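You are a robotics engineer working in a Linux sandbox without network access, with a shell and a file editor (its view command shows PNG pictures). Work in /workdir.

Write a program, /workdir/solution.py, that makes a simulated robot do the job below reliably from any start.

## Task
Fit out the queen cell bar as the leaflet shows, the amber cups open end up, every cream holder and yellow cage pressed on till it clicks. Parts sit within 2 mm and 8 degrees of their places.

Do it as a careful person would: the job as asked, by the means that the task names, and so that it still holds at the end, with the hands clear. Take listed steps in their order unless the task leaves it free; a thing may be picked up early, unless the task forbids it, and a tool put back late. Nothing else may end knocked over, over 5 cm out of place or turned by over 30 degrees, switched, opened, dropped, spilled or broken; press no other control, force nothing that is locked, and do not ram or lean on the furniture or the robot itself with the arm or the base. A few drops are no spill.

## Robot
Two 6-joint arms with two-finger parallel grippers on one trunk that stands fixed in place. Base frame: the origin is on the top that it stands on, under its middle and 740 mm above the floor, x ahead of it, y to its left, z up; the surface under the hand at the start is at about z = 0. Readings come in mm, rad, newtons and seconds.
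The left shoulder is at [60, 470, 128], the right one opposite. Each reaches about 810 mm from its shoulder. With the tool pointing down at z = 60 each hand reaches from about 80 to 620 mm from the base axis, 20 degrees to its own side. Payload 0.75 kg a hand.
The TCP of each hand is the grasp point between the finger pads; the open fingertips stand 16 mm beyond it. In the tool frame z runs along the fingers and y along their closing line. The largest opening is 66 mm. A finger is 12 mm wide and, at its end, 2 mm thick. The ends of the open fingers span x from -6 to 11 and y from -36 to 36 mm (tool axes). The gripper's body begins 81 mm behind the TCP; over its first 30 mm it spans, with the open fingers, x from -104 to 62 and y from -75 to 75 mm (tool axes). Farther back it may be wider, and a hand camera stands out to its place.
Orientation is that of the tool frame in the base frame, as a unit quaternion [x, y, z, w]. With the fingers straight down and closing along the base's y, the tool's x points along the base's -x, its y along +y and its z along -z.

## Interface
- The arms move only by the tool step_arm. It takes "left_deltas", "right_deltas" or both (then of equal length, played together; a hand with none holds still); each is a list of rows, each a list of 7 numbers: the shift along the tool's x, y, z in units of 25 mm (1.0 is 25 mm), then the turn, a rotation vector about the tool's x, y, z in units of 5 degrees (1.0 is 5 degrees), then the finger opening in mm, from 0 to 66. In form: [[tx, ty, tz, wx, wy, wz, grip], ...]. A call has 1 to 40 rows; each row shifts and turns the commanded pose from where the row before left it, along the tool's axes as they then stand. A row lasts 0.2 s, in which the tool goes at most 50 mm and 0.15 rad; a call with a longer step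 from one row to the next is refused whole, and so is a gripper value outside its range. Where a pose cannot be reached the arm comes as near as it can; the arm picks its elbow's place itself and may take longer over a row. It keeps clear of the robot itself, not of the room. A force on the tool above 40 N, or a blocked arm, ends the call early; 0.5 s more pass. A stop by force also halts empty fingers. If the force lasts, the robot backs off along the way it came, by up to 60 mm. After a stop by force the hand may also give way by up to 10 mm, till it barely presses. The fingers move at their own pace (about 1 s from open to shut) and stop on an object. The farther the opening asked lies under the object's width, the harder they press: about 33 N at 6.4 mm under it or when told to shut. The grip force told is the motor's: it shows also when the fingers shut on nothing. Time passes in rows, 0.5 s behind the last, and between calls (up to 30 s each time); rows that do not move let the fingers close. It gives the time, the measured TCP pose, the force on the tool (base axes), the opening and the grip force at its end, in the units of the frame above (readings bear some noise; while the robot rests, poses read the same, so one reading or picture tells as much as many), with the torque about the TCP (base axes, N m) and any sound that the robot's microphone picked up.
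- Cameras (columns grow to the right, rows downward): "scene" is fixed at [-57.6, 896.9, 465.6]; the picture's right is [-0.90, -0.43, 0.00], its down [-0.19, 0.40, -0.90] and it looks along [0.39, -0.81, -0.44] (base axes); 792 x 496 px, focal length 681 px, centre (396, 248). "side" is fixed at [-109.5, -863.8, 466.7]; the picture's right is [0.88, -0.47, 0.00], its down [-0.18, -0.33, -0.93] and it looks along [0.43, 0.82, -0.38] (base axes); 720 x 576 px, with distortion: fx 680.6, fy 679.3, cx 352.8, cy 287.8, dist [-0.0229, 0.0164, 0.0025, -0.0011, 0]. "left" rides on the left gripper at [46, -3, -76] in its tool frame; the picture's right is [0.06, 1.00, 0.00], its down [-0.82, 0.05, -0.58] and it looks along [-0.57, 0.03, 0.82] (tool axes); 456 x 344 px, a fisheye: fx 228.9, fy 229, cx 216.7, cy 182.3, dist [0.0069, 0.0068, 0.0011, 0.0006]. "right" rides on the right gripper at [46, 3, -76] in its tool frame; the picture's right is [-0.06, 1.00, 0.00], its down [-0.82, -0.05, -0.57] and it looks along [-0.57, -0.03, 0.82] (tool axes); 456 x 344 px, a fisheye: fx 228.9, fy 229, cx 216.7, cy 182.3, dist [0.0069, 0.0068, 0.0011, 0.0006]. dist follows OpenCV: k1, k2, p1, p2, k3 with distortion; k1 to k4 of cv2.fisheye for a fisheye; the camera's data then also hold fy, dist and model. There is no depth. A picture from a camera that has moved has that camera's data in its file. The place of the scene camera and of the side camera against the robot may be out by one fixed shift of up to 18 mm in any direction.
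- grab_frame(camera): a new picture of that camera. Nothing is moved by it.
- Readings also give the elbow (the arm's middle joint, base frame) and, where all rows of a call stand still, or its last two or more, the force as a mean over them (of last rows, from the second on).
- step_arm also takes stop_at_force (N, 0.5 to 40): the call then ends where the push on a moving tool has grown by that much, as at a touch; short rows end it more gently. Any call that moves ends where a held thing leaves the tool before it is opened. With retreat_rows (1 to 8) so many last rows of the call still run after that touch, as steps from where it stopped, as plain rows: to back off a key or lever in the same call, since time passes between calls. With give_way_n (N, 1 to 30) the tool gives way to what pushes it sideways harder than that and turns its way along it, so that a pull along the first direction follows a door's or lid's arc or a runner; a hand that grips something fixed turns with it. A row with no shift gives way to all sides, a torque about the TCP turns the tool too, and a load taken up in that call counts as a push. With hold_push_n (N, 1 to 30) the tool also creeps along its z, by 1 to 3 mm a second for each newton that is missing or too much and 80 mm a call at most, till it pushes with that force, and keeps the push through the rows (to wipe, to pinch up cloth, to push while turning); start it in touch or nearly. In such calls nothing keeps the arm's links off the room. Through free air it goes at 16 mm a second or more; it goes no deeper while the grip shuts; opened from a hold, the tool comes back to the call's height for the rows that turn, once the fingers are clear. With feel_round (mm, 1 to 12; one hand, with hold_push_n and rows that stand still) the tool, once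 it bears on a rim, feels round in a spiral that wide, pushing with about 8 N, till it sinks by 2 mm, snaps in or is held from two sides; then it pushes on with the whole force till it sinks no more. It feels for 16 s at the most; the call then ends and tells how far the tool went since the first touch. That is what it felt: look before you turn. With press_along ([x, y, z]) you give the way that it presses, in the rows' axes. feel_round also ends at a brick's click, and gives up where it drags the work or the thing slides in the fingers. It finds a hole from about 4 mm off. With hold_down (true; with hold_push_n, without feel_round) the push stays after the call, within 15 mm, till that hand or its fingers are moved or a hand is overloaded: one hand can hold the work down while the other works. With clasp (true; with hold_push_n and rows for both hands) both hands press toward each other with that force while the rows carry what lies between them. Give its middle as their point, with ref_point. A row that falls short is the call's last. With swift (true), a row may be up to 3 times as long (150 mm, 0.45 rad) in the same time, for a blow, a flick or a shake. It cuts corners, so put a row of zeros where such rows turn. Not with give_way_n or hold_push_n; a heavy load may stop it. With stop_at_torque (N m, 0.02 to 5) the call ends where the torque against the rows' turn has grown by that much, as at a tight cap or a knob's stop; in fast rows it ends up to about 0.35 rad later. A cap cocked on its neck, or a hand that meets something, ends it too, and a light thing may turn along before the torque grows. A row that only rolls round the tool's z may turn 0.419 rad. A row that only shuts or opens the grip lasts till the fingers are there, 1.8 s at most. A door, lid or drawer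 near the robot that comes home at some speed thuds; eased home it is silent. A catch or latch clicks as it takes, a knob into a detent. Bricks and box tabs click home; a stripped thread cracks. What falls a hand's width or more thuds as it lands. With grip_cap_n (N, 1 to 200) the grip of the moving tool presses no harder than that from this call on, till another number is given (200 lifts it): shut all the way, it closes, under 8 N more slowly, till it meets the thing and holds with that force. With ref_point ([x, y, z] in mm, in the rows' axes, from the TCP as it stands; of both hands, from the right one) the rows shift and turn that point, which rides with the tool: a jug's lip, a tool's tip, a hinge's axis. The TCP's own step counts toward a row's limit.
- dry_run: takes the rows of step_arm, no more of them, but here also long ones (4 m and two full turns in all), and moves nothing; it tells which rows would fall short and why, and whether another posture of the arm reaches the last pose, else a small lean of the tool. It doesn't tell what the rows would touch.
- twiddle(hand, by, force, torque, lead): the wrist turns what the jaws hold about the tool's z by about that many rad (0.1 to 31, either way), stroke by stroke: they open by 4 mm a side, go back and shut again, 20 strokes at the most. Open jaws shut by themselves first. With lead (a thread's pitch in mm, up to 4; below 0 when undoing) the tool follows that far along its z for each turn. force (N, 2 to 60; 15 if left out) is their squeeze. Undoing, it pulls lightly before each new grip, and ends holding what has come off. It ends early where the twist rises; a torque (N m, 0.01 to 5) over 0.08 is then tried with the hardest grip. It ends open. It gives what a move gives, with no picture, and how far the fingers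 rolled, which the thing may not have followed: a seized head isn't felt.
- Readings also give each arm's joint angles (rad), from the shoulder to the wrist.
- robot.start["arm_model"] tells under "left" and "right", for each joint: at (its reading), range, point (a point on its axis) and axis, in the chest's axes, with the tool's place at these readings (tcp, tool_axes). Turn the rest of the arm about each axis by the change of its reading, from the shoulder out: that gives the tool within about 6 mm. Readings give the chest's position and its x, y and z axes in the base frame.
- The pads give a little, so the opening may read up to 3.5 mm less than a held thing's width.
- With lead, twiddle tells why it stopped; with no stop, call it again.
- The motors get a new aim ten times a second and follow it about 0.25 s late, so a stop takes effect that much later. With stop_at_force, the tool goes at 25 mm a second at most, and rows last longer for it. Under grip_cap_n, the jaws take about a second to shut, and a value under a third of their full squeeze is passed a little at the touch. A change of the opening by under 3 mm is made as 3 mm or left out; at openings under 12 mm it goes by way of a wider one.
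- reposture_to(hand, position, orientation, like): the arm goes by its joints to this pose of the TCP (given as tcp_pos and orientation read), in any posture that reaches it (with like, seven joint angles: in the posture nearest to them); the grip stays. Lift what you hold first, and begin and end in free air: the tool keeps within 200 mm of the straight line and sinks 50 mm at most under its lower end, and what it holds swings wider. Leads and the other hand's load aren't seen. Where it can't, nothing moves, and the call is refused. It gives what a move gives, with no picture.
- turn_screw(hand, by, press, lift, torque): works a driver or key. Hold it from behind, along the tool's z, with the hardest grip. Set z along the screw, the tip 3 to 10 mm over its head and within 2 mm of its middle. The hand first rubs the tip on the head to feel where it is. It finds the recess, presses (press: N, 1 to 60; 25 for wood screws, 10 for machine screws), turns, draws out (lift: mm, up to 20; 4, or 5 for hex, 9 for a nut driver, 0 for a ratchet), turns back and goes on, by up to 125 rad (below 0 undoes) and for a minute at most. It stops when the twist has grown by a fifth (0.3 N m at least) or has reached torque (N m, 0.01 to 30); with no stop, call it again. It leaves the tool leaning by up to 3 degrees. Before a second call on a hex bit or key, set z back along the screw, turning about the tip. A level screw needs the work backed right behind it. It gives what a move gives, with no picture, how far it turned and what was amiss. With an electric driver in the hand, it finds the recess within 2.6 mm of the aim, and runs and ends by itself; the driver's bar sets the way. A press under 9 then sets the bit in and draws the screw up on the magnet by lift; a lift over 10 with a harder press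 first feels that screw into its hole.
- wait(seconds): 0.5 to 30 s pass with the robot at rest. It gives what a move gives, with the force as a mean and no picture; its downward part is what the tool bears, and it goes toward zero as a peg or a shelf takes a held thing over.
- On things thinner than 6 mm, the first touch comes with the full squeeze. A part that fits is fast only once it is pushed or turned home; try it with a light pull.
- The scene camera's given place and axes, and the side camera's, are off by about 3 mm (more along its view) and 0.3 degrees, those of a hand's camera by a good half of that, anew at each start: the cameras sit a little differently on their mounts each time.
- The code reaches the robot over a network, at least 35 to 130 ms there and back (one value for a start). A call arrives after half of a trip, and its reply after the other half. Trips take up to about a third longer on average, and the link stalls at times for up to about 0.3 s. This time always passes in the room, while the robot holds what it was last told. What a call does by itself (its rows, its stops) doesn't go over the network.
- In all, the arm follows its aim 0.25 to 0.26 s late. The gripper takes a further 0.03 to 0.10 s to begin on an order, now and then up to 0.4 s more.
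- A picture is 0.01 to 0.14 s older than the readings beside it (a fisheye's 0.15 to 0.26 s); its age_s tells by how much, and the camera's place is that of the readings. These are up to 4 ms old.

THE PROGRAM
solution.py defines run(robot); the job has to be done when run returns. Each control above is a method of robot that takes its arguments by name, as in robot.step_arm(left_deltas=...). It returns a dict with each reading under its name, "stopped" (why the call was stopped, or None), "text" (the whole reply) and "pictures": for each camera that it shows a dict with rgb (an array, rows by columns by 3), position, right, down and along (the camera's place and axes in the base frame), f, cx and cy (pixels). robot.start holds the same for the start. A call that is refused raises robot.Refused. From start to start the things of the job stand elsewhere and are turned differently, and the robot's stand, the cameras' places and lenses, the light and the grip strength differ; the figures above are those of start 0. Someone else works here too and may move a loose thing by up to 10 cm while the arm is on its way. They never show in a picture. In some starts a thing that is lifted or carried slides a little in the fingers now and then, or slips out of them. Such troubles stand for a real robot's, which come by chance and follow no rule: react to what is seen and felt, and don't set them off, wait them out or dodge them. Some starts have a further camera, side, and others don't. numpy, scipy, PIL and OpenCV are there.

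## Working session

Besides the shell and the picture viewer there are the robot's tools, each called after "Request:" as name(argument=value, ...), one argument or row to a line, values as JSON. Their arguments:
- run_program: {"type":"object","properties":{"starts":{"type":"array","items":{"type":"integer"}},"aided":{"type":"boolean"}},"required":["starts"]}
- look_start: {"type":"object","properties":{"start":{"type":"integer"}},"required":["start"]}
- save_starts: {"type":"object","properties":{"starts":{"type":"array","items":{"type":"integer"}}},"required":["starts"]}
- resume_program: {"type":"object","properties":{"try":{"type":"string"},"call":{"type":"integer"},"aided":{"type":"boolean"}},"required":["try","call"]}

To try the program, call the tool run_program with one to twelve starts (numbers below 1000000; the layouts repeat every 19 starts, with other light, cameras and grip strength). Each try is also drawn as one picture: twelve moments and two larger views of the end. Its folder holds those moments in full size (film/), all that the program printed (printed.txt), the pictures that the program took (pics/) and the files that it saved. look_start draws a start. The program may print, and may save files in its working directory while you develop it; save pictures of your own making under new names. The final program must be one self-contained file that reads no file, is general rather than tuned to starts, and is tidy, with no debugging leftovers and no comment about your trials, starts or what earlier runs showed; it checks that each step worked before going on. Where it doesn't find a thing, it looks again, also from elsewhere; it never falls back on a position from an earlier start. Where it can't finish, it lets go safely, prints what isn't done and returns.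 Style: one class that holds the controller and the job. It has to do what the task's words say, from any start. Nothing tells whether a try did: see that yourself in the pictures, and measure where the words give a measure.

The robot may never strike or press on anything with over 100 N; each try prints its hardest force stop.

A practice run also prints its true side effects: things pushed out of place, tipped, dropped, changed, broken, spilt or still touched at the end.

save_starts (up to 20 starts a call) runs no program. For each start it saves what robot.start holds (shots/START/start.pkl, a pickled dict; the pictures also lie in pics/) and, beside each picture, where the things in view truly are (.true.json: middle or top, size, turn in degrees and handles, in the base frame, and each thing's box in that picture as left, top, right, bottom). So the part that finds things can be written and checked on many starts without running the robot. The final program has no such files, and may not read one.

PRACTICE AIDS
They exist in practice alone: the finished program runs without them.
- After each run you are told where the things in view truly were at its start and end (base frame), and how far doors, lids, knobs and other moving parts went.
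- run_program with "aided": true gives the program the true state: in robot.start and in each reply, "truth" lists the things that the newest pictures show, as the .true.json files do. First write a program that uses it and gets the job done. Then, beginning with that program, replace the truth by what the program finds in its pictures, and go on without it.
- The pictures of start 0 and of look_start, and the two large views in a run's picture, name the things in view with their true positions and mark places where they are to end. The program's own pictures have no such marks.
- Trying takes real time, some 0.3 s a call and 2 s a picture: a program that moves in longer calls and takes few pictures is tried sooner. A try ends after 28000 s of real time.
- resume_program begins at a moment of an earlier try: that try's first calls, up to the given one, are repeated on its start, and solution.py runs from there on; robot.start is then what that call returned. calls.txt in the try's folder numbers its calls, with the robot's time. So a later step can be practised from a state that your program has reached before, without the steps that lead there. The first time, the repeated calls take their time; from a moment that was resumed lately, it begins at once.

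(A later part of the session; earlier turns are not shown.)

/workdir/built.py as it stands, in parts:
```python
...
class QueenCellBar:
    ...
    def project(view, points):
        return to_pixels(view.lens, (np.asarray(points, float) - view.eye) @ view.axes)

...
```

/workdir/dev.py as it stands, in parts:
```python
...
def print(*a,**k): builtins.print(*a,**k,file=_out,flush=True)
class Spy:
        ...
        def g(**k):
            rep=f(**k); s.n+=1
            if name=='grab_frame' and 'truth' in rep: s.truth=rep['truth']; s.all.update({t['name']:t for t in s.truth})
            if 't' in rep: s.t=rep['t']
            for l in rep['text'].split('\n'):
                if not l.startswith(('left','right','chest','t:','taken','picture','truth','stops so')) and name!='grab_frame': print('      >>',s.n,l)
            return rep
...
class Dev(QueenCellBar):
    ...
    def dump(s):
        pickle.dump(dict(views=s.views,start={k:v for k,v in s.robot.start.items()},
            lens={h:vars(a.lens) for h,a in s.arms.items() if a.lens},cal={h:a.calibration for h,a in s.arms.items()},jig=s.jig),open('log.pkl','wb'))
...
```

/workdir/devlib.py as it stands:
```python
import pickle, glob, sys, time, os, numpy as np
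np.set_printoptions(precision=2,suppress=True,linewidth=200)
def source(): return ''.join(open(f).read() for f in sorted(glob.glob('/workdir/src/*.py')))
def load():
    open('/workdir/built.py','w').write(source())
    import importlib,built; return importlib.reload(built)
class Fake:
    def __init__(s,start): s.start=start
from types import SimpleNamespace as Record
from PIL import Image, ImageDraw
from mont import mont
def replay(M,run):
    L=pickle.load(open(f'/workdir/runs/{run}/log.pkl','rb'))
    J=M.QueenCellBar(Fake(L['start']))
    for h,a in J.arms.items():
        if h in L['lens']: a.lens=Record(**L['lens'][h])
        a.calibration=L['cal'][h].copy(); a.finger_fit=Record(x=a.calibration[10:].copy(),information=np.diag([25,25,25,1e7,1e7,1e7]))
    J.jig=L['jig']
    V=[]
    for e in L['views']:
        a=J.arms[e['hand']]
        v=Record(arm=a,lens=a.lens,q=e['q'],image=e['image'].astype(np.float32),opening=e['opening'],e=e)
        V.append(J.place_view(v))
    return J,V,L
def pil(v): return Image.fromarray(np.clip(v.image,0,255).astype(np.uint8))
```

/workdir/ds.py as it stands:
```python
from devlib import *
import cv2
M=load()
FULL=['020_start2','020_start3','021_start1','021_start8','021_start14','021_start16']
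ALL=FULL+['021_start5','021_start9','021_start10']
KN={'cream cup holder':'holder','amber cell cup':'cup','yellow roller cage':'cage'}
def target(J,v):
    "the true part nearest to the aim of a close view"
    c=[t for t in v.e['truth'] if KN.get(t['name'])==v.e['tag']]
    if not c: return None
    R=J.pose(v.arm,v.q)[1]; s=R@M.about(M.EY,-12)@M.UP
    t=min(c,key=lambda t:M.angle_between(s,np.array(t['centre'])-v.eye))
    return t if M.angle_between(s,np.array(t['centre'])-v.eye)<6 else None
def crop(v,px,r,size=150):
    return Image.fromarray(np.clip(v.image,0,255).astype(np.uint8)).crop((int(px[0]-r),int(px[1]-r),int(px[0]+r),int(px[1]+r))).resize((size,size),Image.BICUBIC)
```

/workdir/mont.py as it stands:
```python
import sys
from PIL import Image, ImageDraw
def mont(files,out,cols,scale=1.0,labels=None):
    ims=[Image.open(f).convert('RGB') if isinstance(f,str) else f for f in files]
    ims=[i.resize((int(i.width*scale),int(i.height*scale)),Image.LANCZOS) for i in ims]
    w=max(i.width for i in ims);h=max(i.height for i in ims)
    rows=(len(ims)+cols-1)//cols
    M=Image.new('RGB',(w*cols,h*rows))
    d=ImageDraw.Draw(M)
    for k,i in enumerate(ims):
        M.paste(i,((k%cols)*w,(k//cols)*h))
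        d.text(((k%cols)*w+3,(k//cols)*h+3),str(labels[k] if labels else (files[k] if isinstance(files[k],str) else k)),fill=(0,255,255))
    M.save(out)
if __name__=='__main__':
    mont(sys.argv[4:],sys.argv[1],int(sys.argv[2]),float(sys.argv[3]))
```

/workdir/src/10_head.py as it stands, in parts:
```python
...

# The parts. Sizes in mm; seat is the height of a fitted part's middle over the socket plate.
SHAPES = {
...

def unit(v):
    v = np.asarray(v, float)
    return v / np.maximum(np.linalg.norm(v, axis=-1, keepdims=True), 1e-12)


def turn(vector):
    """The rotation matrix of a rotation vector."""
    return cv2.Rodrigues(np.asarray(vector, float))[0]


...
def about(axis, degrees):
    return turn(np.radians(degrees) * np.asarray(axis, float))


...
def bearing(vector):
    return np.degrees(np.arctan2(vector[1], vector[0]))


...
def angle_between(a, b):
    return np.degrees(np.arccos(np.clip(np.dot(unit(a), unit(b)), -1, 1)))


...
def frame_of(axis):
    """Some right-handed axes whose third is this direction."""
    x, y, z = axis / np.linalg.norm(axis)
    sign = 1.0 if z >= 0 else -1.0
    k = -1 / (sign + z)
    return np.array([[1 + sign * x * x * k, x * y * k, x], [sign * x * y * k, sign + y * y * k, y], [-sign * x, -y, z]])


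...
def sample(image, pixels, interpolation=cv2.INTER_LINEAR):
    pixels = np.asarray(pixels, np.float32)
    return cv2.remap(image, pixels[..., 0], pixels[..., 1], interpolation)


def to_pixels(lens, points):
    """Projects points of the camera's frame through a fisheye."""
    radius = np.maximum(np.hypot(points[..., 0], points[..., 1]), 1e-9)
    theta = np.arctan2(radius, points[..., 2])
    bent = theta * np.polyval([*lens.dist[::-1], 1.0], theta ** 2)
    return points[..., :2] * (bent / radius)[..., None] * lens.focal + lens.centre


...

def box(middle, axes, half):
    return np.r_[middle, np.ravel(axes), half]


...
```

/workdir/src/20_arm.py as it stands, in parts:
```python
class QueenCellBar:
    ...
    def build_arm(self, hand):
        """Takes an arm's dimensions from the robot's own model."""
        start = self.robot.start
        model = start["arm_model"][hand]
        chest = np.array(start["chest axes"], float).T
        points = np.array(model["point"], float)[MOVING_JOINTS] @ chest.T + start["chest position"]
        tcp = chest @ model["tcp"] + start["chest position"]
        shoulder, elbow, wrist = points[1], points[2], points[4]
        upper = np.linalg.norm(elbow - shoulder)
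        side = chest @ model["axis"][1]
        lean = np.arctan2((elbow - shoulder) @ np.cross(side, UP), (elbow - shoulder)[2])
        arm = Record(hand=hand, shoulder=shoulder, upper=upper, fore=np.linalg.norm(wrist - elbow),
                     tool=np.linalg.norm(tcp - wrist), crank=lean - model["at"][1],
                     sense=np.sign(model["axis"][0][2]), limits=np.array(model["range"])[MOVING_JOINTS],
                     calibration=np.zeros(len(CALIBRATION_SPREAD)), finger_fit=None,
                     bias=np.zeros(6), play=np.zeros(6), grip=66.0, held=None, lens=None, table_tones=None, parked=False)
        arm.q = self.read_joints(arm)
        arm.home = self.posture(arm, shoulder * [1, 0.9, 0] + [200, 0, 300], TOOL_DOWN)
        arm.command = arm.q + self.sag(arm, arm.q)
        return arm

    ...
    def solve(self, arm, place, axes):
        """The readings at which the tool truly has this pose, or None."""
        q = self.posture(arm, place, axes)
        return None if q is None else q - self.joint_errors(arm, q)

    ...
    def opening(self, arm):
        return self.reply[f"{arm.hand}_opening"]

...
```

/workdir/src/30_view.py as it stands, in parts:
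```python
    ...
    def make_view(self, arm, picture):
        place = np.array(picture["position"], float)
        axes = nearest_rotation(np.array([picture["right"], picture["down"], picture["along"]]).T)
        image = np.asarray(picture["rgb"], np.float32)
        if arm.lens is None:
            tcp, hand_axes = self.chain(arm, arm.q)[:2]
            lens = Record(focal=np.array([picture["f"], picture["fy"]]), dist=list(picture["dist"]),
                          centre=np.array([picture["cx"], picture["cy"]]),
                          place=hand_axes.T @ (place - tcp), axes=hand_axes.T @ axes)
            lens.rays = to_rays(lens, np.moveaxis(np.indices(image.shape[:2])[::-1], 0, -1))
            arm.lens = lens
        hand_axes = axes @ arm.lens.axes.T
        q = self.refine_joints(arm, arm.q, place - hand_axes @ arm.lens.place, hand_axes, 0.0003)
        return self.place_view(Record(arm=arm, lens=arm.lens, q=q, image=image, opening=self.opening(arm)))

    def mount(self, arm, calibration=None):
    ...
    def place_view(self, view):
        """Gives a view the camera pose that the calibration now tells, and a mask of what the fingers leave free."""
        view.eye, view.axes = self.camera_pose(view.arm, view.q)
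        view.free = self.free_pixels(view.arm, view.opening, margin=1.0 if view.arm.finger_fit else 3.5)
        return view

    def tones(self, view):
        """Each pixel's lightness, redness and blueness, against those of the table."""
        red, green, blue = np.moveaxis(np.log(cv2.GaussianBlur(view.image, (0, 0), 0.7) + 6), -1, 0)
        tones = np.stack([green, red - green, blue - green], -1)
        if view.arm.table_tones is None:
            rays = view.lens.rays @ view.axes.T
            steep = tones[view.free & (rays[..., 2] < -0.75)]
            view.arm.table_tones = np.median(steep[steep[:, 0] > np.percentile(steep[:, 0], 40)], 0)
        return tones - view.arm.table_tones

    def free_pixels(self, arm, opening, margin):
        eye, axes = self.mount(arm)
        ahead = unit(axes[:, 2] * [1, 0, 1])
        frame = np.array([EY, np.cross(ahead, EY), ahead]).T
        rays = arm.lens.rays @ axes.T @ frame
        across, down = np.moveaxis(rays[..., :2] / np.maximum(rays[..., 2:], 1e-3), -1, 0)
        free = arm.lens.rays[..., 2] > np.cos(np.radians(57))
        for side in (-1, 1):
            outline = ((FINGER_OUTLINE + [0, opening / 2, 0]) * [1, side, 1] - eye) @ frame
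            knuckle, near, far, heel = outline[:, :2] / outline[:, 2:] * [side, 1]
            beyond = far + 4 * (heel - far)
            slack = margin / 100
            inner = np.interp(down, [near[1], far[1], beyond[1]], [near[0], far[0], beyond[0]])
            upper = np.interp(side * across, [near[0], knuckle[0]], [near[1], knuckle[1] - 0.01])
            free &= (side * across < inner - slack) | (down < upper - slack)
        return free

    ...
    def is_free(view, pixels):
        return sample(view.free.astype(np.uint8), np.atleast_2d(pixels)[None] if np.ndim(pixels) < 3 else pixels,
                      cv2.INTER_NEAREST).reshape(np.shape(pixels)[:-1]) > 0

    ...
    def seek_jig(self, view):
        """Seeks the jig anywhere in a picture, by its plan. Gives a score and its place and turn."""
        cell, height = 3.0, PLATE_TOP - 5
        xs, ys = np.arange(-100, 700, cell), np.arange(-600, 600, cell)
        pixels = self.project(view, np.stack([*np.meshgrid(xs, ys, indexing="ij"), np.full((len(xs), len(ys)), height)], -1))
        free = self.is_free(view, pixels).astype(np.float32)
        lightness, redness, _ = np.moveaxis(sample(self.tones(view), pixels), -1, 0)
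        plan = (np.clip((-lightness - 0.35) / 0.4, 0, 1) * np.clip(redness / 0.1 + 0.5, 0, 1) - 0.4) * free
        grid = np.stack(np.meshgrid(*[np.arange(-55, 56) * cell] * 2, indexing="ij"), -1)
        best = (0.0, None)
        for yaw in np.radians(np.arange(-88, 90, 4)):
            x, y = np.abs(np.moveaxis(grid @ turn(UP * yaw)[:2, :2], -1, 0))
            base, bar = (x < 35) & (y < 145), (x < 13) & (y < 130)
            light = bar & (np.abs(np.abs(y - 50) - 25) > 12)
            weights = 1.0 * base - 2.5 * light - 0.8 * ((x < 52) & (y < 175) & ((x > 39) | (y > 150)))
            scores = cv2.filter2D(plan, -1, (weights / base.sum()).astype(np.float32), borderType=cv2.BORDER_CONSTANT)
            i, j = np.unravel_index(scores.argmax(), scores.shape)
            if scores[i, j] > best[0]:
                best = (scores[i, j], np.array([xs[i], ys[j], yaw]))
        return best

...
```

View /workdir/v/a.png

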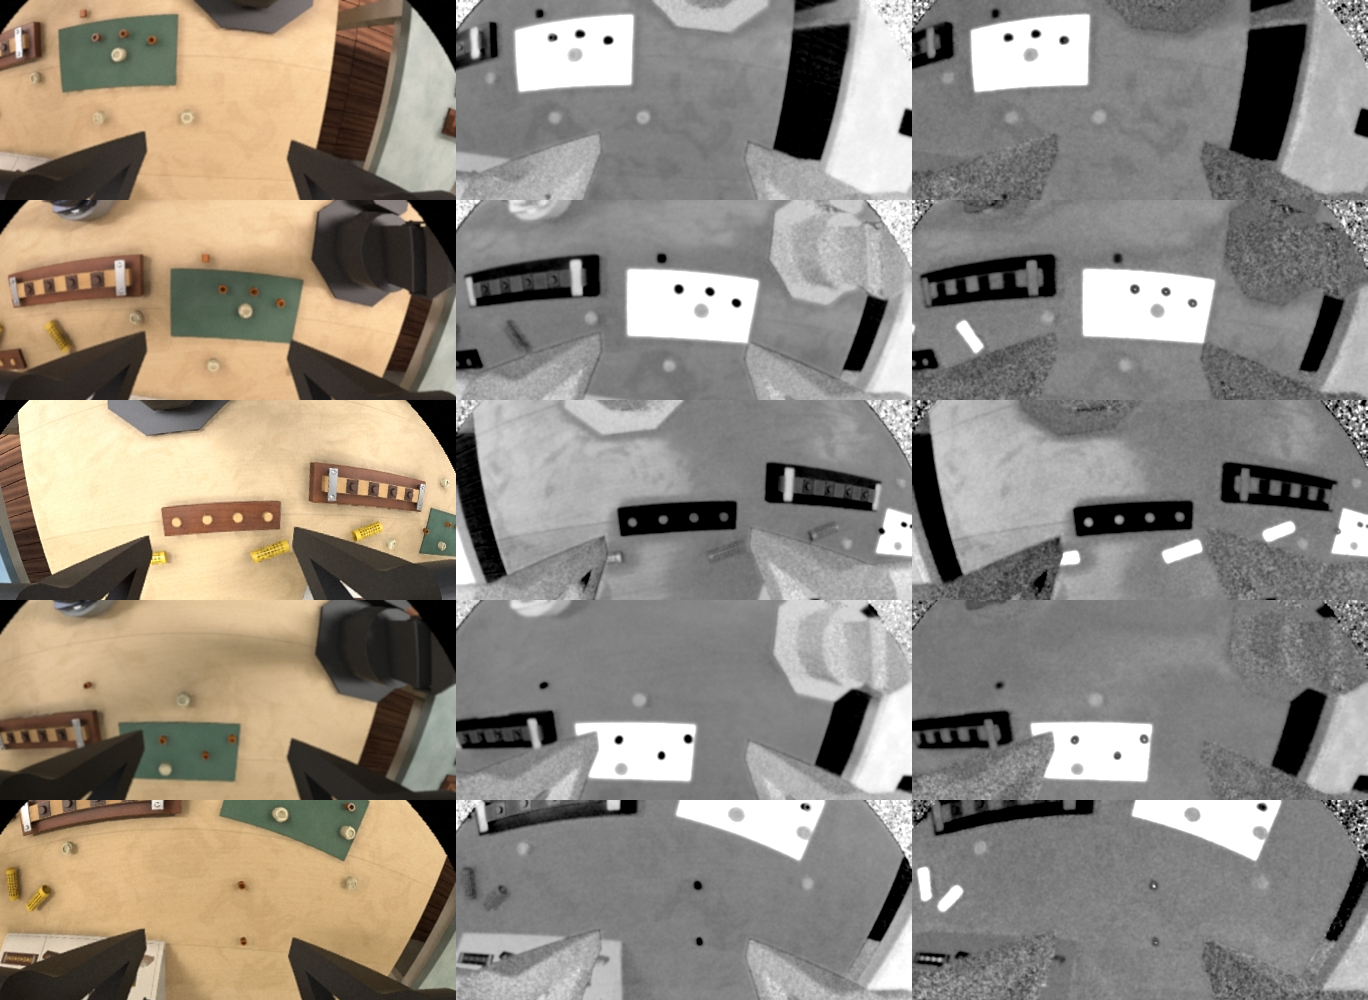

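```bash
cd /workdir && python3 - <<'E'
h=open('src/10_head.py').read()
i=h.index('# The parts.'); j=h.index('def unit(v)')
h=h[:i]+'''# The parts, in mm about their middles. seat: the height of a fitted part's middle over the socket plate.
# profile: radius and height of each corner from the foot's middle to the top's, and the shade of the face after it.
SHAPES = {
    "holder": Record(radius=11.0, half=8.0, seat=8.0, pixel=0.5, profile=np.array([
        [0, -0.5, -0.7], [7, -0.5, -0.8], [7, -8, 0], [11, -8, -0.15], [11, 2, -0.05], [9.5, 2, -0.1], [9.5, 6.5, 0],
        [8.3, 8, 0.1], [7.3, 8, 0], [6.2, 6.5, -0.45], [6.2, 3.5, -0.3], [0, 3.5, 0]])),
    "cup": Record(radius=6.0, half=6.5, seat=17.8, pixel=0.4, profile=np.array([
        [0, -6.5, 0], [5.3, -6.5, 0], [6, 6.5, 0], [4.3, 6.5, -1.0], [4, -5, -1.2], [0, -5, 0]])),
    "cage": Record(radius=11.5, half=34.0, seat=45.3, pixel=0.75, profile=np.array([
        [0, 32, -0.9], [9.7, 32, -0.8], [9.7, -34, 0], [11.5, -34, 0], [11.5, -26.5, -0.3], [11.5, 23, 0],
        [11.5, 34, 0], [0, 34, 0]])),
}


'''+h[j:]
h=h.replace('''def box(middle''','''def ramp(values, low, high):
    return np.clip((values - low) / (high - low), 0, 1)


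def likeness(kind, tones):
    """From 0 to 1, how much each pixel's tones are those of a thing of this kind."""
    light, red, blue = np.moveaxis(tones, -1, 0)
    green = -red - 0.6 * blue
    if kind == "cage":
        return ramp(blue, -0.25, -0.8) * ramp(green, -0.05, 0.25)
    if kind == "cup":
        return ramp(red, 0.1, 0.35) * ramp(blue, -0.2, -0.6)
    if kind == "holder":
        return ramp(green, 0.005, 0.07) * ramp(red, -0.01, -0.08) * ramp(red, -0.4, -0.2) * ramp(light, -1.3, -0.9)
    if kind == "green":
        return ramp(red, -0.2, -0.35) * ramp(green, 0.15, 0.3)
    if kind == "brown":
        return ramp(red, 0.1, 0.25) * ramp(blue, -0.6, -0.35)
    return ramp(blue, 0.07, 0.16) * ramp(light, -0.8, -0.5)


def render(shape, centre, axis, eye, rays):
    """Layers of a part's look along rays from an eye: its outline, its faces' shade and their normals."""
    frame = frame_of(axis)
    origin, ways = (eye - centre) @ frame, rays.reshape(-1, 3) @ frame
    flat, toward = (ways[:, :2] ** 2).sum(1), ways[:, :2] @ origin[:2]
    near = np.flatnonzero(toward ** 2 >= flat * (origin[:2] @ origin[:2] - shape.radius ** 2))
    ways, flat, toward = ways[near], flat[near], toward[near]
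    corners, edges = shape.profile[:-1, :2], np.diff(shape.profile[:, :2], axis=0)
    outward, upward = unit(edges[:, ::-1] * [1, -1]).T[..., None]
    gap = outward * corners[:, :1] + upward * (corners[:, 1:] - origin[2])
    a = outward ** 2 * flat - (upward * ways[:, 2]) ** 2 + 1e-15
    b = outward ** 2 * toward + upward * ways[:, 2] * gap
    c = outward ** 2 * (origin[:2] @ origin[:2]) - gap ** 2
    depths = (-b - np.sign(outward) * np.sqrt(np.maximum(b * b - a * c, 0))) / a
    radii = np.sqrt(np.maximum(origin[:2] @ origin[:2] + depths * (2 * toward + depths * flat), 1e-9))
    across, up = radii - corners[:, :1], origin[2] + depths * ways[:, 2] - corners[:, 1:]
    along = (across * edges[:, :1] + up * edges[:, 1:]) / (edges ** 2).sum(1, keepdims=True)
    depths[(np.abs(across * outward + up * upward) > 1e-3) | (np.abs(along - 0.5) > 0.5)] = np.inf
    hit = np.flatnonzero(depths.min(0) < np.inf)
    face = depths[:, hit].argmin(0)
    points = origin + depths[face, hit, None] * ways[hit]
    normals = np.c_[points[:, :2] / radii[face, hit, None] * outward[face], upward[face]] @ frame.T
    layers = np.zeros((rays[..., 0].size, 5), np.float32)
    layers[near[hit]] = np.c_[np.ones(len(hit)), shape.profile[face, 2], normals]
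    return layers.reshape(*rays.shape[:2], 5)


def blur(image, sigma):
    return cv2.GaussianBlur(image, (0, 0), sigma)


def box(middle''')
open('src/10_head.py','w').write(h)
v=open('src/30_view.py').read()
i=v.index('    def tones('); j=v.index('    def free_pixels')
v=v[:i]+'''    def tones(self, view):
        """Each pixel's lightness, redness and blueness, against those of the table."""
        red, green, blue = np.moveaxis(np.log(blur(view.image, 0.6) + 6), -1, 0)
        tones = np.stack([green, red - green, blue - green], -1)
        wood = (view.free & ((view.lens.rays @ view.axes[2]) < -0.6) & (view.image.max(-1) < 245)
                & (np.abs(tones - WOOD_TONES) < WOOD_TONE_SPREAD).all(-1))
        if wood.sum() > 3000 and len(view.arm.table_tones) < 9:
            view.arm.table_tones.append(np.median(tones[wood], 0))
        return tones - np.median(view.arm.table_tones or [WOOD_TONES], 0).astype(np.float32)

'''+v[j:]
open('src/30_view.py','w').write(v)
a=open('src/20_arm.py').read().replace('table_tones=None','table_tones=[]'); open('src/20_arm.py','w').write(a)
h=open('src/10_head.py').read()
h=h.replace('''# The parts, in mm''','''# Light wood: lightness, redness and blueness as logarithms, and how far cameras and light may take them.
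WOOD_TONES, WOOD_TONE_SPREAD = np.array([5.1, 0.21, -0.32]), np.array([0.7, 0.16, 0.22])

# The parts, in mm''')
open('src/10_head.py','w').write(h)
E
cat > src/50_parts.py <<'E'

    # ------------------------------------------------------------------ measuring a part

    def cut_patch(self, view, kind, centre, margin):
        """The bit of a picture round a place, straightened: likeness to the kind, and lightness, as local contrasts."""
        shape = SHAPES[kind]
        distance, frame = np.linalg.norm(centre - view.eye), frame_of(centre - view.eye)
        count = int((np.hypot(shape.radius, shape.half) + margin) / shape.pixel)
        across = np.moveaxis(np.mgrid[-count:count + 1, -count:count + 1], 0, -1) * shape.pixel
        rays = unit(across @ frame[:, :2].T + distance * frame[:, 2])
        pixels = to_pixels(view.lens, rays @ view.axes)
        tones = sample(view.tones, pixels)
        patch = Record(eye=view.eye, rays=rays, across=across @ frame[:, :2].T, shape=shape,
                       free=self.is_free(view, pixels).astype(np.float32)[..., None],
                       softness=max(distance / view.lens.focal[0] / shape.pixel, 0.8))
        patch.cover = blur(patch.free, CONTRAST_SCALE / shape.pixel)[..., None] + 1e-6
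        patch.seen = self.contrast(patch, np.dstack([likeness(kind, tones), tones[..., 0]]))
        patch.seen[..., 1] = 0.4 * np.tanh(patch.seen[..., 1] / 0.4)
        return patch

    @staticmethod
    def contrast(patch, layers):
        return (layers - blur(layers * patch.free, CONTRAST_SCALE / patch.shape.pixel) / patch.cover) * patch.free

    def expected(self, patch, centre, axis):
        layers = blur(render(patch.shape, centre, axis, patch.eye, patch.rays), patch.softness)
        return self.contrast(patch, layers).reshape(-1, 5)

    @staticmethod
    def explain(shape, products, matches):
        """How strong each layer is in the likeness and the lightness, and how much of the picture that explains."""
        strengths, score = [], 0
        for channel, (usual, spread, noise) in enumerate(LAYER_MODELS):
            weight, prior = (shape.pixel / noise) ** 2, spread ** -2.0
            pulled = matches[..., channel] * weight + prior * usual
            strengths.append(pulled @ np.linalg.inv(products * weight + np.diag(prior)))
            score = score + (strengths[-1] * pulled).sum(-1) - prior @ usual ** 2
        return np.stack(strengths, -1), score

    def seek_part(self, view, kind, centre, axes, reach):
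        """For each of these axes, the score and place of the best match within reach of a centre."""
        shape, patch, found = SHAPES[kind], self.cut_patch(view, kind, centre, reach + 3), []
        steps = int(reach / shape.pixel)
        inner = np.s_[steps:len(patch.rays) - steps, steps:len(patch.rays) - steps]
        for axis in axes:
            layers = blur(render(shape, centre, axis, patch.eye, patch.rays[inner]), patch.softness)
            layers -= blur(layers, CONTRAST_SCALE / shape.pixel)
            matches = np.array([[cv2.matchTemplate(patch.seen[..., channel], layers[..., k], cv2.TM_CCORR)
                                 for channel in range(2)] for k in range(5)]).transpose(2, 3, 0, 1)
            scores = self.explain(shape, layers.reshape(-1, 5).T @ layers.reshape(-1, 5), matches)[1]
            i, j = np.unravel_index(scores.argmax(), scores.shape)
            middle = len(patch.rays) // 2 - steps
            found.append((scores[i, j], centre + patch.across[middle + i, middle + j], axis))
        return found

    def fit_part(self, views, kind, centre, axis, ways, start=None, rounds=6):
        """Fits a part's pose to pictures. Each row of ways is a shift and a turn by which it may be off, as a spread."""
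        shape, ways = SHAPES[kind], np.array(ways, float)

        def pose_of(x):
            return centre + x @ ways[:, :3], turn(x @ ways[:, 3:]) @ axis

        x = np.zeros(len(ways)) if start is None else np.linalg.lstsq(ways[:, :3].T, start - centre, rcond=None)[0]
        patches = [self.cut_patch(view, kind, pose_of(x)[0], 7) for view in views]
        steps = shape.pixel / (np.linalg.norm(ways[:, :3], axis=1) + np.linalg.norm(ways[:, 3:], axis=1) * shape.half)
        noises = np.array([noise for _, _, noise in LAYER_MODELS]) / shape.pixel
        for turn_number in range(rounds):
            normal, slope, scores, fills = np.eye(len(x)), x.copy(), [], []
            for patch in patches:
                seen, layers = patch.seen.reshape(-1, 2), self.expected(patch, *pose_of(x))
                strengths, score = self.explain(shape, layers.T @ layers, layers.T @ seen)
                rates = np.array([((self.expected(patch, *pose_of(x + step * e)) - layers) @ strengths / noises).ravel() / step
                                  for step, e in zip(steps * (-1) ** turn_number, np.eye(len(x)))])
                normal += rates @ rates.T
                slope += rates @ ((layers @ strengths - seen) / noises).ravel()
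                scores.append(score)
                fills.append(layers[:, 0] @ seen[:, 0] / (layers[:, 0] @ layers[:, 0] + 1e-6))
            x = x - np.clip(1.4 * np.linalg.solve(normal, slope), -4 * steps, 4 * steps)
        return Record(kind=kind, centre=pose_of(x)[0], axis=pose_of(x)[1], doubt=1.0,
                      score=sum(scores) - x @ x, fill=min(fills), strengths=strengths)
E
python3 - <<'E'
h=open('/workdir/src/10_head.py').read()
h=h.replace('''

def unit(v):''','''# How a rendering's five layers usually show in the likeness and in the lightness: strengths, their spreads, noise.
LAYER_MODELS = ((np.array([0.9, 0, 0, 0, 0]), np.array([0.08, 0.15, 0.01, 0.01, 0.01]), 0.25),
                (np.array([-0.3, 1.0, 0, 0, 0.3]), np.array([0.5, 0.2, 0.15, 0.15, 0.15]), 0.2))
CONTRAST_SCALE = 2.0


def unit(v):''',1)
open('/workdir/src/10_head.py','w').write(h)
v=open('/workdir/src/30_view.py').read()
v=v.replace('''        return self.place_view(Record(arm=arm, lens=arm.lens, q=q, image=image, opening=self.opening(arm)))
''','''        view = self.place_view(Record(arm=arm, lens=arm.lens, q=q, image=image, opening=self.opening(arm)))
        view.tones = self.tones(view)
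        return view
''').replace("sample(self.tones(view), pixels)","sample(view.tones, pixels)")
open('/workdir/src/30_view.py','w').write(v)
d=open('/workdir/devlib.py').read()
d=d.replace("V.append(J.place_view(v))","V.append(J.place_view(v)); v.tones=J.tones(v)")
open('/workdir/devlib.py','w').write(d)
E
cat >> ds.py <<'E'
UP,EX,EY=M.UP,M.EX,M.EY
def free_ways(axis,sxy=10,sz=6,st=.3):
    F=M.frame_of(axis)
    return np.r_[np.c_[np.diag([sxy,sxy,sz]),np.zeros((3,3))],np.c_[np.zeros((2,3)),F[:,:2].T*st]]
def show(J,v,f,size=150,margin=4):
    p=J.cut_patch(v,f.kind,f.centre,margin); lay=J.expected(p,f.centre,f.axis); seen=p.seen.reshape(-1,2)
    s,sc=J.explain(p.shape,lay.T@lay,lay.T@seen); m=(lay@s).reshape(p.seen.shape)
    rgb=M.sample(v.image,M.to_pixels(v.lens,p.rays@v.axes),cv2.INTER_CUBIC)
    S=M.render(p.shape,f.centre,f.axis,p.eye,p.rays)
    out=[rgb,128+p.seen[...,0]*250,128+p.seen[...,1]*400,128+m[...,1]*400]
    return [Image.fromarray(np.clip(o,0,255).astype(np.uint8)).convert('RGB').resize((size,size),Image.BICUBIC) for o in out],s
def pairs(J,V,kind):
    vs=[(v,target(J,v)) for v in V if v.e['tag']==kind]
    return [(a[0],b[0],a[1]) for a,b in zip(vs,vs[1:]) if a[1] and b[1] and a[1]['centre']==b[1]['centre'] and a[0].arm is b[0].arm]
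def hyps(kind):
    n=24 if kind=='cage' else 12
    return [UP,-UP]+[M.about(UP,a)@EX for a in np.arange(n)*360/n]
E
cat > t5.py <<'E'
from ds import *
kind=sys.argv[1]; ims=[];lab=[]; D=[]
for run in FULL:
    J,V,L=replay(M,run)
    for a,b,t in pairs(J,V,kind):
        t0=time.time(); c=np.array(t['centre'],float)
        F=sorted(J.seek_part(a,kind,c,hyps(kind),14),key=lambda f:-f[0])[:4]; t1=time.time()
        fits=[]
        for sc,c1,ax in F:
            c1=a.eye+(c1-a.eye)*(c[2]-a.eye[2])/(c1-a.eye)[2]
            fits.append(J.fit_part([a,b],kind,c1,ax,free_ways(ax)))
        fits.sort(key=lambda f:-f.score); f=fits[0]
        other=max([g.score for g in fits if M.angle_between(g.axis,f.axis)>40]+[0])
        print(run[4:],a.arm.hand[0],'d',f.centre-c,'tilt %.0f/%d az %.0f/%d'%(M.angle_between(f.axis,UP),t['tilt'],M.bearing(f.axis),t['yaw']),'seek %.0f sc %.0f other %.0f fill %.2f'%(F[0][0],f.score,other,f.fill),f.strengths[:,1],'%.1f %.1f'%(t1-t0,time.time()-t1))
        D.append((run,V.index(a) if 0 else [i for i,v in enumerate(V) if v is a][0],f))
        if len(ims)<48 and (len(D)%3==1 or t['tilt']%90): ims+=show(J,a,f)[0]+show(J,b,f)[0]
pickle.dump(D,open(f'fits_{kind}.pkl','wb'))
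mont(ims,'v/a.png',8,1,['']*len(ims))
E
python3 t5.py holder
```

```text
start2 r d [ 8.48 -0.64  0.07] tilt 5/0 az 98/-86 seek 119 sc 180 other 37 fill 0.25 [ 0.09  1.08 -0.01  0.08  0.12] 0.1 0.6
start2 r d [ 7.27 -1.53  1.74] tilt 4/0 az 100/-80 seek 256 sc 457 other 367 fill 0.37 [ 0.38  0.92 -0.06 -0.16  0.22] 0.1 0.6
start2 l d [ 8.34 -1.76 -1.89] tilt 170/0 az -119/-90 seek 292 sc 333 other 303 fill 0.18 [ 0.31  0.35  0.12 -0.11 -0.09] 0.2 0.7
start2 l d [ 8.04 -2.99  0.96] tilt 6/0 az -166/7 seek 188 sc 310 other 80 fill 0.28 [0.14 1.17 0.03 0.28 0.13] 0.1 0.7
start3 l d [ 0.02 -0.07  1.34] tilt 3/0 az -157/55 seek 153 sc 159 other 44 fill 0.19 [ 0.09  0.89 -0.13  0.05  0.2 ] 0.2 0.7
start3 l d [-1.64 -1.83  1.9 ] tilt 2/0 az -55/-138 seek 283 sc 505 other 494 fill 0.33 [ 0.54  0.92 -0.05  0.02  0.06] 0.1 0.7
start3 l d [-0.76 -0.39  2.35] tilt 3/0 az -155/-91 seek 231 sc 478 other 471 fill 0.26 [ 0.42  1.01 -0.    0.19  0.18] 0.1 0.6
start3 l d [-0.42 -1.14  2.59] tilt 27/20 az 82/-113 seek 71 sc 300 other 218 fill 0.31 [0.27 1.2  0.16 0.07 0.04] 0.2 0.7
start1 r d [-3.47 -0.4   1.03] tilt 5/0 az 116/-54 seek 76 sc 189 other 0 fill 0.28 [ 0.06  1.07 -0.13 -0.05  0.21] 0.1 0.6
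start1 l d [-2.01 -0.52  0.24] tilt 4/0 az 97/-100 seek 290 sc 486 other 407 fill 0.22 [ 0.42  0.99 -0.12 -0.11  0.29] 0.1 0.6
start1 l d [-2.7  -0.6   0.03] tilt 4/0 az 95/140 seek 270 sc 308 other 286 fill 0.22 [ 0.3   0.84  0.07 -0.13  0.24] 0.1 0.8
start1 l d [-2.76 -0.3  -0.05] tilt 6/0 az -34/156 seek 111 sc 214 other 31 fill 0.35 [ 0.11  0.97  0.01 -0.03  0.17] 0.2 0.6
start8 r d [-5.13 -4.32  0.98] tilt 8/0 az 83/175 seek 128 sc 173 other 22 fill 0.20 [ 0.19  1.06  0.04 -0.01  0.05] 0.1 0.7
start8 l d [-3.6  -3.85 -0.08] tilt 2/0 az -39/-92 seek 301 sc 560 other 376 fill 0.44 [ 0.45  1.02 -0.08 -0.05  0.23] 0.1 0.6
start8 l d [-2.6  -3.45 -0.27] tilt 4/0 az 92/-60 seek 114 sc 215 other 36 fill 0.35 [ 0.11  0.96  0.04 -0.07  0.18] 0.1 0.6
start8 l d [-3.53 -3.08 -0.62] tilt 6/0 az -31/-27 seek 116 sc 215 other 24 fill 0.35 [0.09 0.93 0.01 0.   0.15] 0.1 0.6
start14 r d [ 0.63 -1.91 -0.31] tilt 5/0 az 49/-149 seek 81 sc 146 other 8 fill 0.19 [ 0.12  1.08 -0.02 -0.03  0.17] 0.1 0.6
start14 l d [ 2.04 -1.69  0.03] tilt 2/0 az 28/-89 seek 239 sc 394 other 341 fill 0.17 [ 0.41  0.87 -0.06 -0.06  0.25] 0.1 0.6
start14 l d [ 0.94 -1.24  0.2 ] tilt 5/0 az -83/-172 seek 128 sc 174 other 10 fill 0.26 [0.14 0.97 0.08 0.02 0.03] 0.1 0.6
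start14 l d [ 1.64 -2.08 -0.21] tilt 7/0 az 155/12 seek 119 sc 149 other 0 fill 0.21 [ 0.01  0.92 -0.1  -0.06  0.15] 0.1 0.6
start16 r d [ 2.5  -2.58 -0.61] tilt 3/0 az 66/120 seek 132 sc 311 other 66 fill 0.40 [0.2  1.18 0.   0.03 0.18] 0.1 0.6
start16 l d [ 3.36 -3.56 -1.34] tilt 169/0 az -134/-96 seek 235 sc 355 other 331 fill 0.26 [ 0.42  0.48  0.03 -0.19  0.06] 0.1 0.6
start16 l d [ 2.43 -3.48  0.24] tilt 5/0 az -170/38 seek 144 sc 272 other 30 fill 0.33 [ 0.11  1.13 -0.07  0.1   0.14] 0.1 0.6
start16 l d [ 3.37 -1.37  1.99] tilt 4/0 az -103/48 seek 230 sc 495 other 428 fill 0.27 [0.44 1.04 0.   0.13 0.23] 0.1 0.6
```

View /workdir/v/a.png

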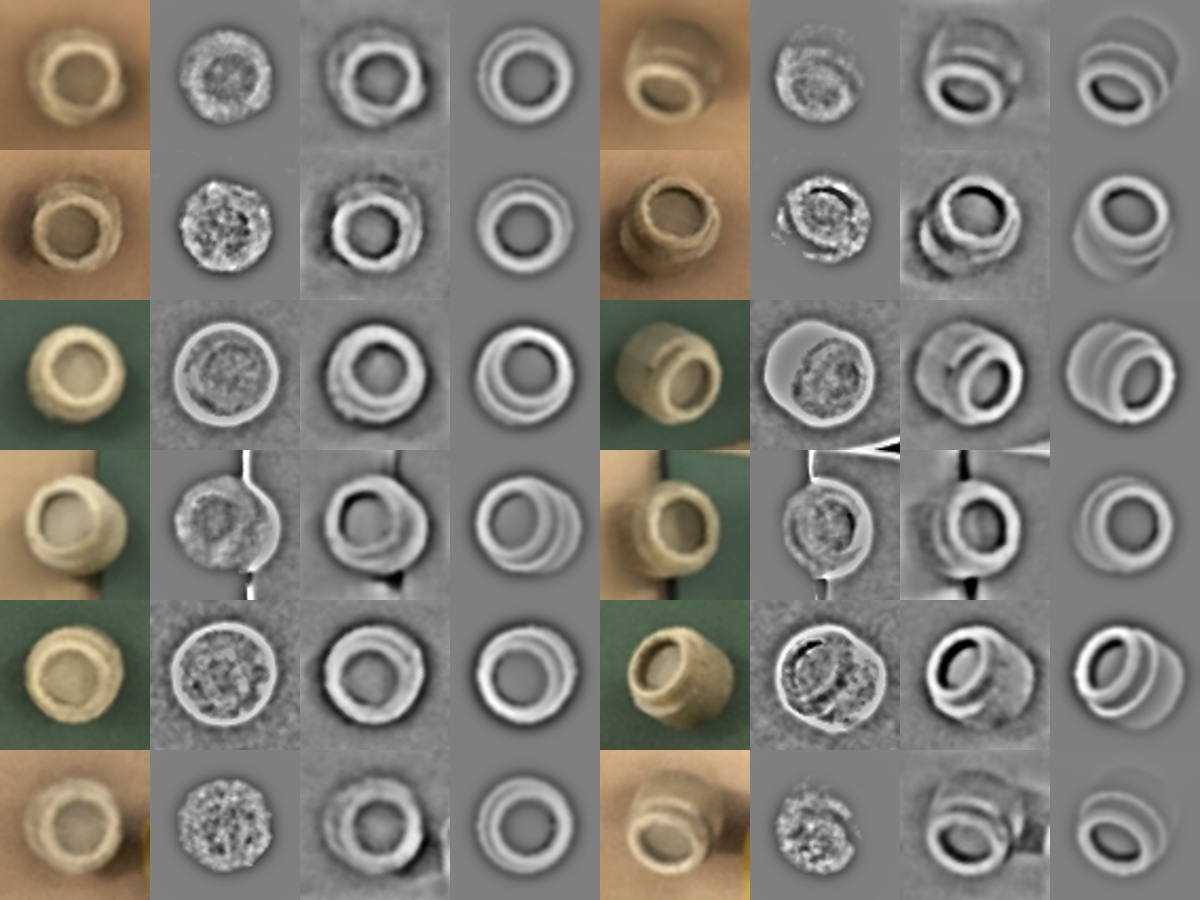

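```bash
cd /workdir && python3 t5.py cup; cp v/a.png v/b.png; python3 t5.py cage | cut -c1-120
```

```text
start2 r d [ 9.94 -1.1   0.11] tilt 5/0 az 111/-117 seek 229 sc 382 other 203 fill 0.29 [-0.33  0.72  0.08  0.05  0.13] 0.1 0.4
start2 r d [ 6.87 -1.24 -0.39] tilt 2/0 az -29/-90 seek 219 sc 395 other 117 fill 0.18 [-0.1   0.58  0.1   0.09  0.43] 0.1 0.4
start2 l d [ 8.52 -1.89 -1.63] tilt 1/0 az 154/-90 seek 322 sc 648 other 250 fill 0.73 [-0.19  0.77  0.04  0.08  0.43] 0.1 0.4
start2 l d [ 8.04 -1.22 -0.34] tilt 2/0 az 141/-147 seek 358 sc 614 other 216 fill 0.72 [-0.23  0.7   0.06  0.03  0.44] 0.1 0.4
start3 r d [-0.49 -1.13 -0.11] tilt 90/90 az -88/4 seek 147 sc 229 other 215 fill 0.49 [-0.52  1.   -0.07 -0.    0.23] 0.1 0.4
start3 l d [-1.3  -1.73 -0.65] tilt 2/0 az 20/-91 seek 241 sc 493 other 199 fill 0.59 [-0.18  0.53 -0.28  0.11  0.44] 0.1 0.4
start3 l d [-1.99 -2.38 -0.77] tilt 6/0 az 62/-167 seek 258 sc 455 other 276 fill 0.35 [-0.56  0.52 -0.11 -0.03  0.41] 0.1 0.4
start1 l d [-2.45 -0.95 -0.48] tilt 3/0 az 162/115 seek 273 sc 614 other 347 fill 0.69 [-0.57  0.76  0.05 -0.    0.3 ] 0.1 0.4
start1 l d [-3.1  -0.17  0.08] tilt 1/0 az 173/-80 seek 276 sc 564 other 294 fill 0.68 [-0.43  0.77  0.08 -0.01  0.24] 0.1 0.4
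start1 l d [-2.11 -0.3  -0.88] tilt 4/0 az 165/-100 seek 266 sc 528 other 173 fill 0.53 [-0.11  0.65  0.16 -0.07  0.41] 0.1 0.4
start1 l d [-2.6   0.06 -0.72] tilt 1/0 az -78/-100 seek 279 sc 497 other 188 fill 0.36 [-0.34  0.51 -0.04  0.05  0.68] 0.1 0.4
start8 r d [-3.46 -3.48  0.08] tilt 1/0 az 157/-92 seek 248 sc 485 other 214 fill 0.49 [-0.13  0.59 -0.11  0.04  0.42] 0.1 0.4
start8 r d [-2.91 -3.56 -1.23] tilt 2/0 az 123/-92 seek 240 sc 360 other 163 fill 0.44 [-0.17  0.43  0.13 -0.07  0.38] 0.1 0.4
start8 l d [-3.4  -2.83 -0.34] tilt 3/0 az 179/-92 seek 302 sc 498 other 229 fill 0.59 [-0.14  0.64  0.01  0.01  0.34] 0.1 0.4
start8 l d [-3.46 -3.85  0.9 ] tilt 4/0 az 85/169 seek 242 sc 459 other 211 fill 0.46 [-0.42  0.84  0.1  -0.12  0.17] 0.1 0.4
start14 r d [ 0.34 -2.57  0.51] tilt 2/0 az 60/-26 seek 223 sc 486 other 218 fill 0.39 [-0.47  0.65 -0.21  0.01  0.36] 0.1 0.4
start14 r d [-0.04 -2.2  -0.06] tilt 2/0 az -24/-89 seek 303 sc 510 other 130 fill 0.29 [-0.05  0.38 -0.16  0.18  0.62] 0.1 0.4
start14 l d [ 2.52 -2.47  0.01] tilt 3/0 az 170/-179 seek 226 sc 413 other 107 fill 0.37 [-0.13  0.54  0.15  0.    0.36] 0.1 0.4
start14 l d [ 1.32 -1.98  1.54] tilt 1/0 az -115/12 seek 233 sc 390 other 141 fill 0.37 [ 0.    0.62  0.16 -0.19  0.28] 0.1 0.4
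start16 r d [ 3.32 -2.86 -1.13] tilt 1/0 az 107/0 seek 260 sc 430 other 107 fill 0.41 [-0.21  0.6  -0.21  0.01  0.45] 0.1 0.4
start16 l d [ 4.15 -3.23 -0.86] tilt 3/0 az 161/31 seek 269 sc 554 other 240 fill 0.67 [-0.08  0.71  0.08  0.    0.39] 0.1 0.4
start16 l d [ 2.64 -1.66 -1.  ] tilt 3/0 az -48/-96 seek 273 sc 468 other 160 fill 0.51 [-0.24  0.56 -0.24  0.22  0.4 ] 0.1 0.4
start16 l d [ 3.22 -1.44  0.76] tilt 95/90 az -12/-99 seek 77 sc 162 other 158 fill 0.44 [-0.48  0.84  0.01 -0.01  0.23] 0.1 0.4
start2 r d [ -3.03 -10.67  -0.01] tilt 90/90 az 117/117 seek 75 sc 140 other 137 fill 0.04 [-0.2   0.57 -0.19  0.17  0.2
start2 r d [12.18 -2.59 -1.15] tilt 90/90 az -118/61 seek 200 sc 377 other 356 fill 0.52 [-0.    0.47 -0.24  0.13  0.24]
start2 r d [11.95 -2.19 -1.71] tilt 89/90 az 57/-34 seek 73 sc 418 other 332 fill 0.46 [ 0.2   0.55 -0.36 -0.08  0.1 ] 0
start2 r d [10.65 -1.4  -1.55] tilt 90/90 az 103/103 seek 104 sc 395 other 328 fill 0.46 [-0.04  0.59 -0.21 -0.03  0.33]
start3 r d [-2.72 -2.68 -3.63] tilt 90/90 az 56/56 seek 65 sc 379 other 355 fill 0.46 [ 0.02  0.5  -0.11 -0.03  0.25] 0.
start3 r d [-1.78 -0.74 -1.77] tilt 88/90 az -174/7 seek -4 sc 411 other 235 fill 0.55 [-0.04  0.05 -0.24  0.38  0.23] 0
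start3 r d [-1.4  -2.64 -1.76] tilt 91/90 az -115/-112 seek 24 sc 227 other 122 fill 0.33 [-0.07  0.27 -0.21  0.1   0.24
start3 r d [-1.94 -0.27 -0.12] tilt 92/90 az 11/10 seek 170 sc 720 other 696 fill 0.54 [ 0.48  0.36 -0.06  0.21 -0.  ] 0
start1 r d [-3.31 -0.51 -0.66] tilt 88/90 az 31/32 seek 247 sc 442 other 389 fill 0.54 [ 0.08  0.75  0.08 -0.13  0.18] 0
start1 r d [-4.   -0.16 -1.66] tilt 89/90 az -14/166 seek 285 sc 659 other 657 fill 0.60 [0.08 0.24 0.13 0.12 0.11] 0.3 
start1 r d [-2.58 -0.55 -0.02] tilt 90/90 az 120/-60 seek 331 sc 541 other 502 fill 0.56 [-0.02  0.43 -0.27 -0.15  0.29]
start8 r d [-11.23  -4.17  -0.11] tilt 89/90 az -90/89 seek 158 sc 352 other 239 fill 0.32 [ 0.56  0.66 -0.11 -0.17 -0.1
start8 r d [-9.99 -4.87 -1.62] tilt 81/102 az -146/-15 seek 68 sc 365 other 239 fill 0.34 [-0.05  0.68 -0.19  0.29  0.34
start8 r d [-6.62 -4.34 -1.21] tilt 90/90 az 80/-99 seek 18 sc 387 other 348 fill 0.44 [-0.19  0.76 -0.31  0.07  0.42] 0
start14 r d [ 2.61 -2.95  1.59] tilt 88/102 az -42/139 seek 134 sc 238 other 168 fill 0.16 [0.   0.61 0.07 0.08 0.21] 0.
start14 r d [ 1.73 -2.01 -3.79] tilt 90/90 az -107/-17 seek 78 sc 494 other 463 fill 0.56 [0.23 0.83 0.12 0.17 0.35] 0.3
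start14 r d [ 1.97 -2.34 -0.81] tilt 92/90 az 85/-97 seek -12 sc 465 other 234 fill 0.50 [-0.07  0.27  0.35 -0.21  0.36]
start16 r d [ 0.78 -2.58 -1.34] tilt 95/90 az -11/82 seek -34 sc 156 other 155 fill 0.23 [ 0.24  0.37  0.01  0.18 -0.03]
start16 r d [ 2.46 -3.68 -2.69] tilt 92/90 az -45/-44 seek 252 sc 523 other 496 fill 0.43 [ 0.13  0.14 -0.06  0.04  0.14
start16 r d [ 2.69 -2.91 -1.82] tilt 90/90 az -102/-11 seek 129 sc 338 other 321 fill 0.32 [ 0.05  0.46 -0.15  0.05  0.1
start16 r d [ 2.74 -2.85 -2.5 ] tilt 89/90 az -76/-76 seek 190 sc 502 other 458 fill 0.55 [ 0.14  0.68 -0.27  0.04  0.25
```

View /workdir/v/a.png

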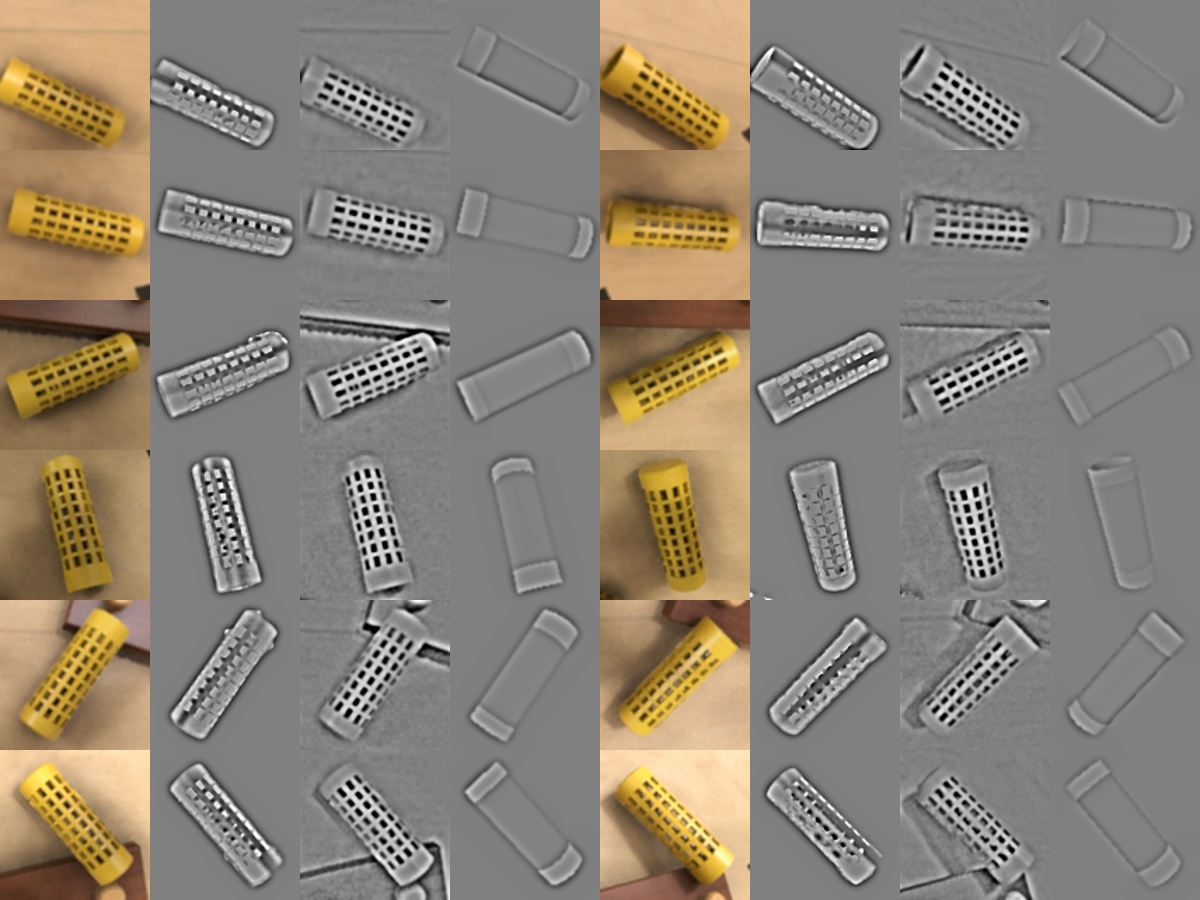

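```bash
cd /workdir && cat > t6.py <<'E'
from ds import *
D=pickle.load(open('fits_cage.pkl','rb')); ims=[]; lab=[]; C={}
for k in (2,3,7,8,9,10,13,15,18,20):
    run,i,f=D[k]
    if run not in C: C[run]=replay(M,run)
    J,V,L=C[run]
    for v in V[i:i+2]:
        # unrolled along the top line facing the camera
        a=f.axis; n=M.unit((v.eye-f.centre)-a*((v.eye-f.centre)@a)); s=np.cross(a,n)
        hs=np.arange(-48,48,.25); ws=np.arange(-16,16,.25)
        P=f.centre+hs[None,:,None]*a+ws[:,None,None]*s+np.sqrt(np.maximum(11.2**2-ws**2,0))[:,None,None]*n
        ims.append(Image.fromarray(np.clip(M.sample(v.image,J.project(v,P),cv2.INTER_CUBIC),0,255).astype(np.uint8))); lab.append(f'{k} {M.angle_between(a,v.eye-f.centre):.0f}')
mont(ims,'v/a.png',4,1,lab)
E
python3 t6.py
```

```text
(no output)
```

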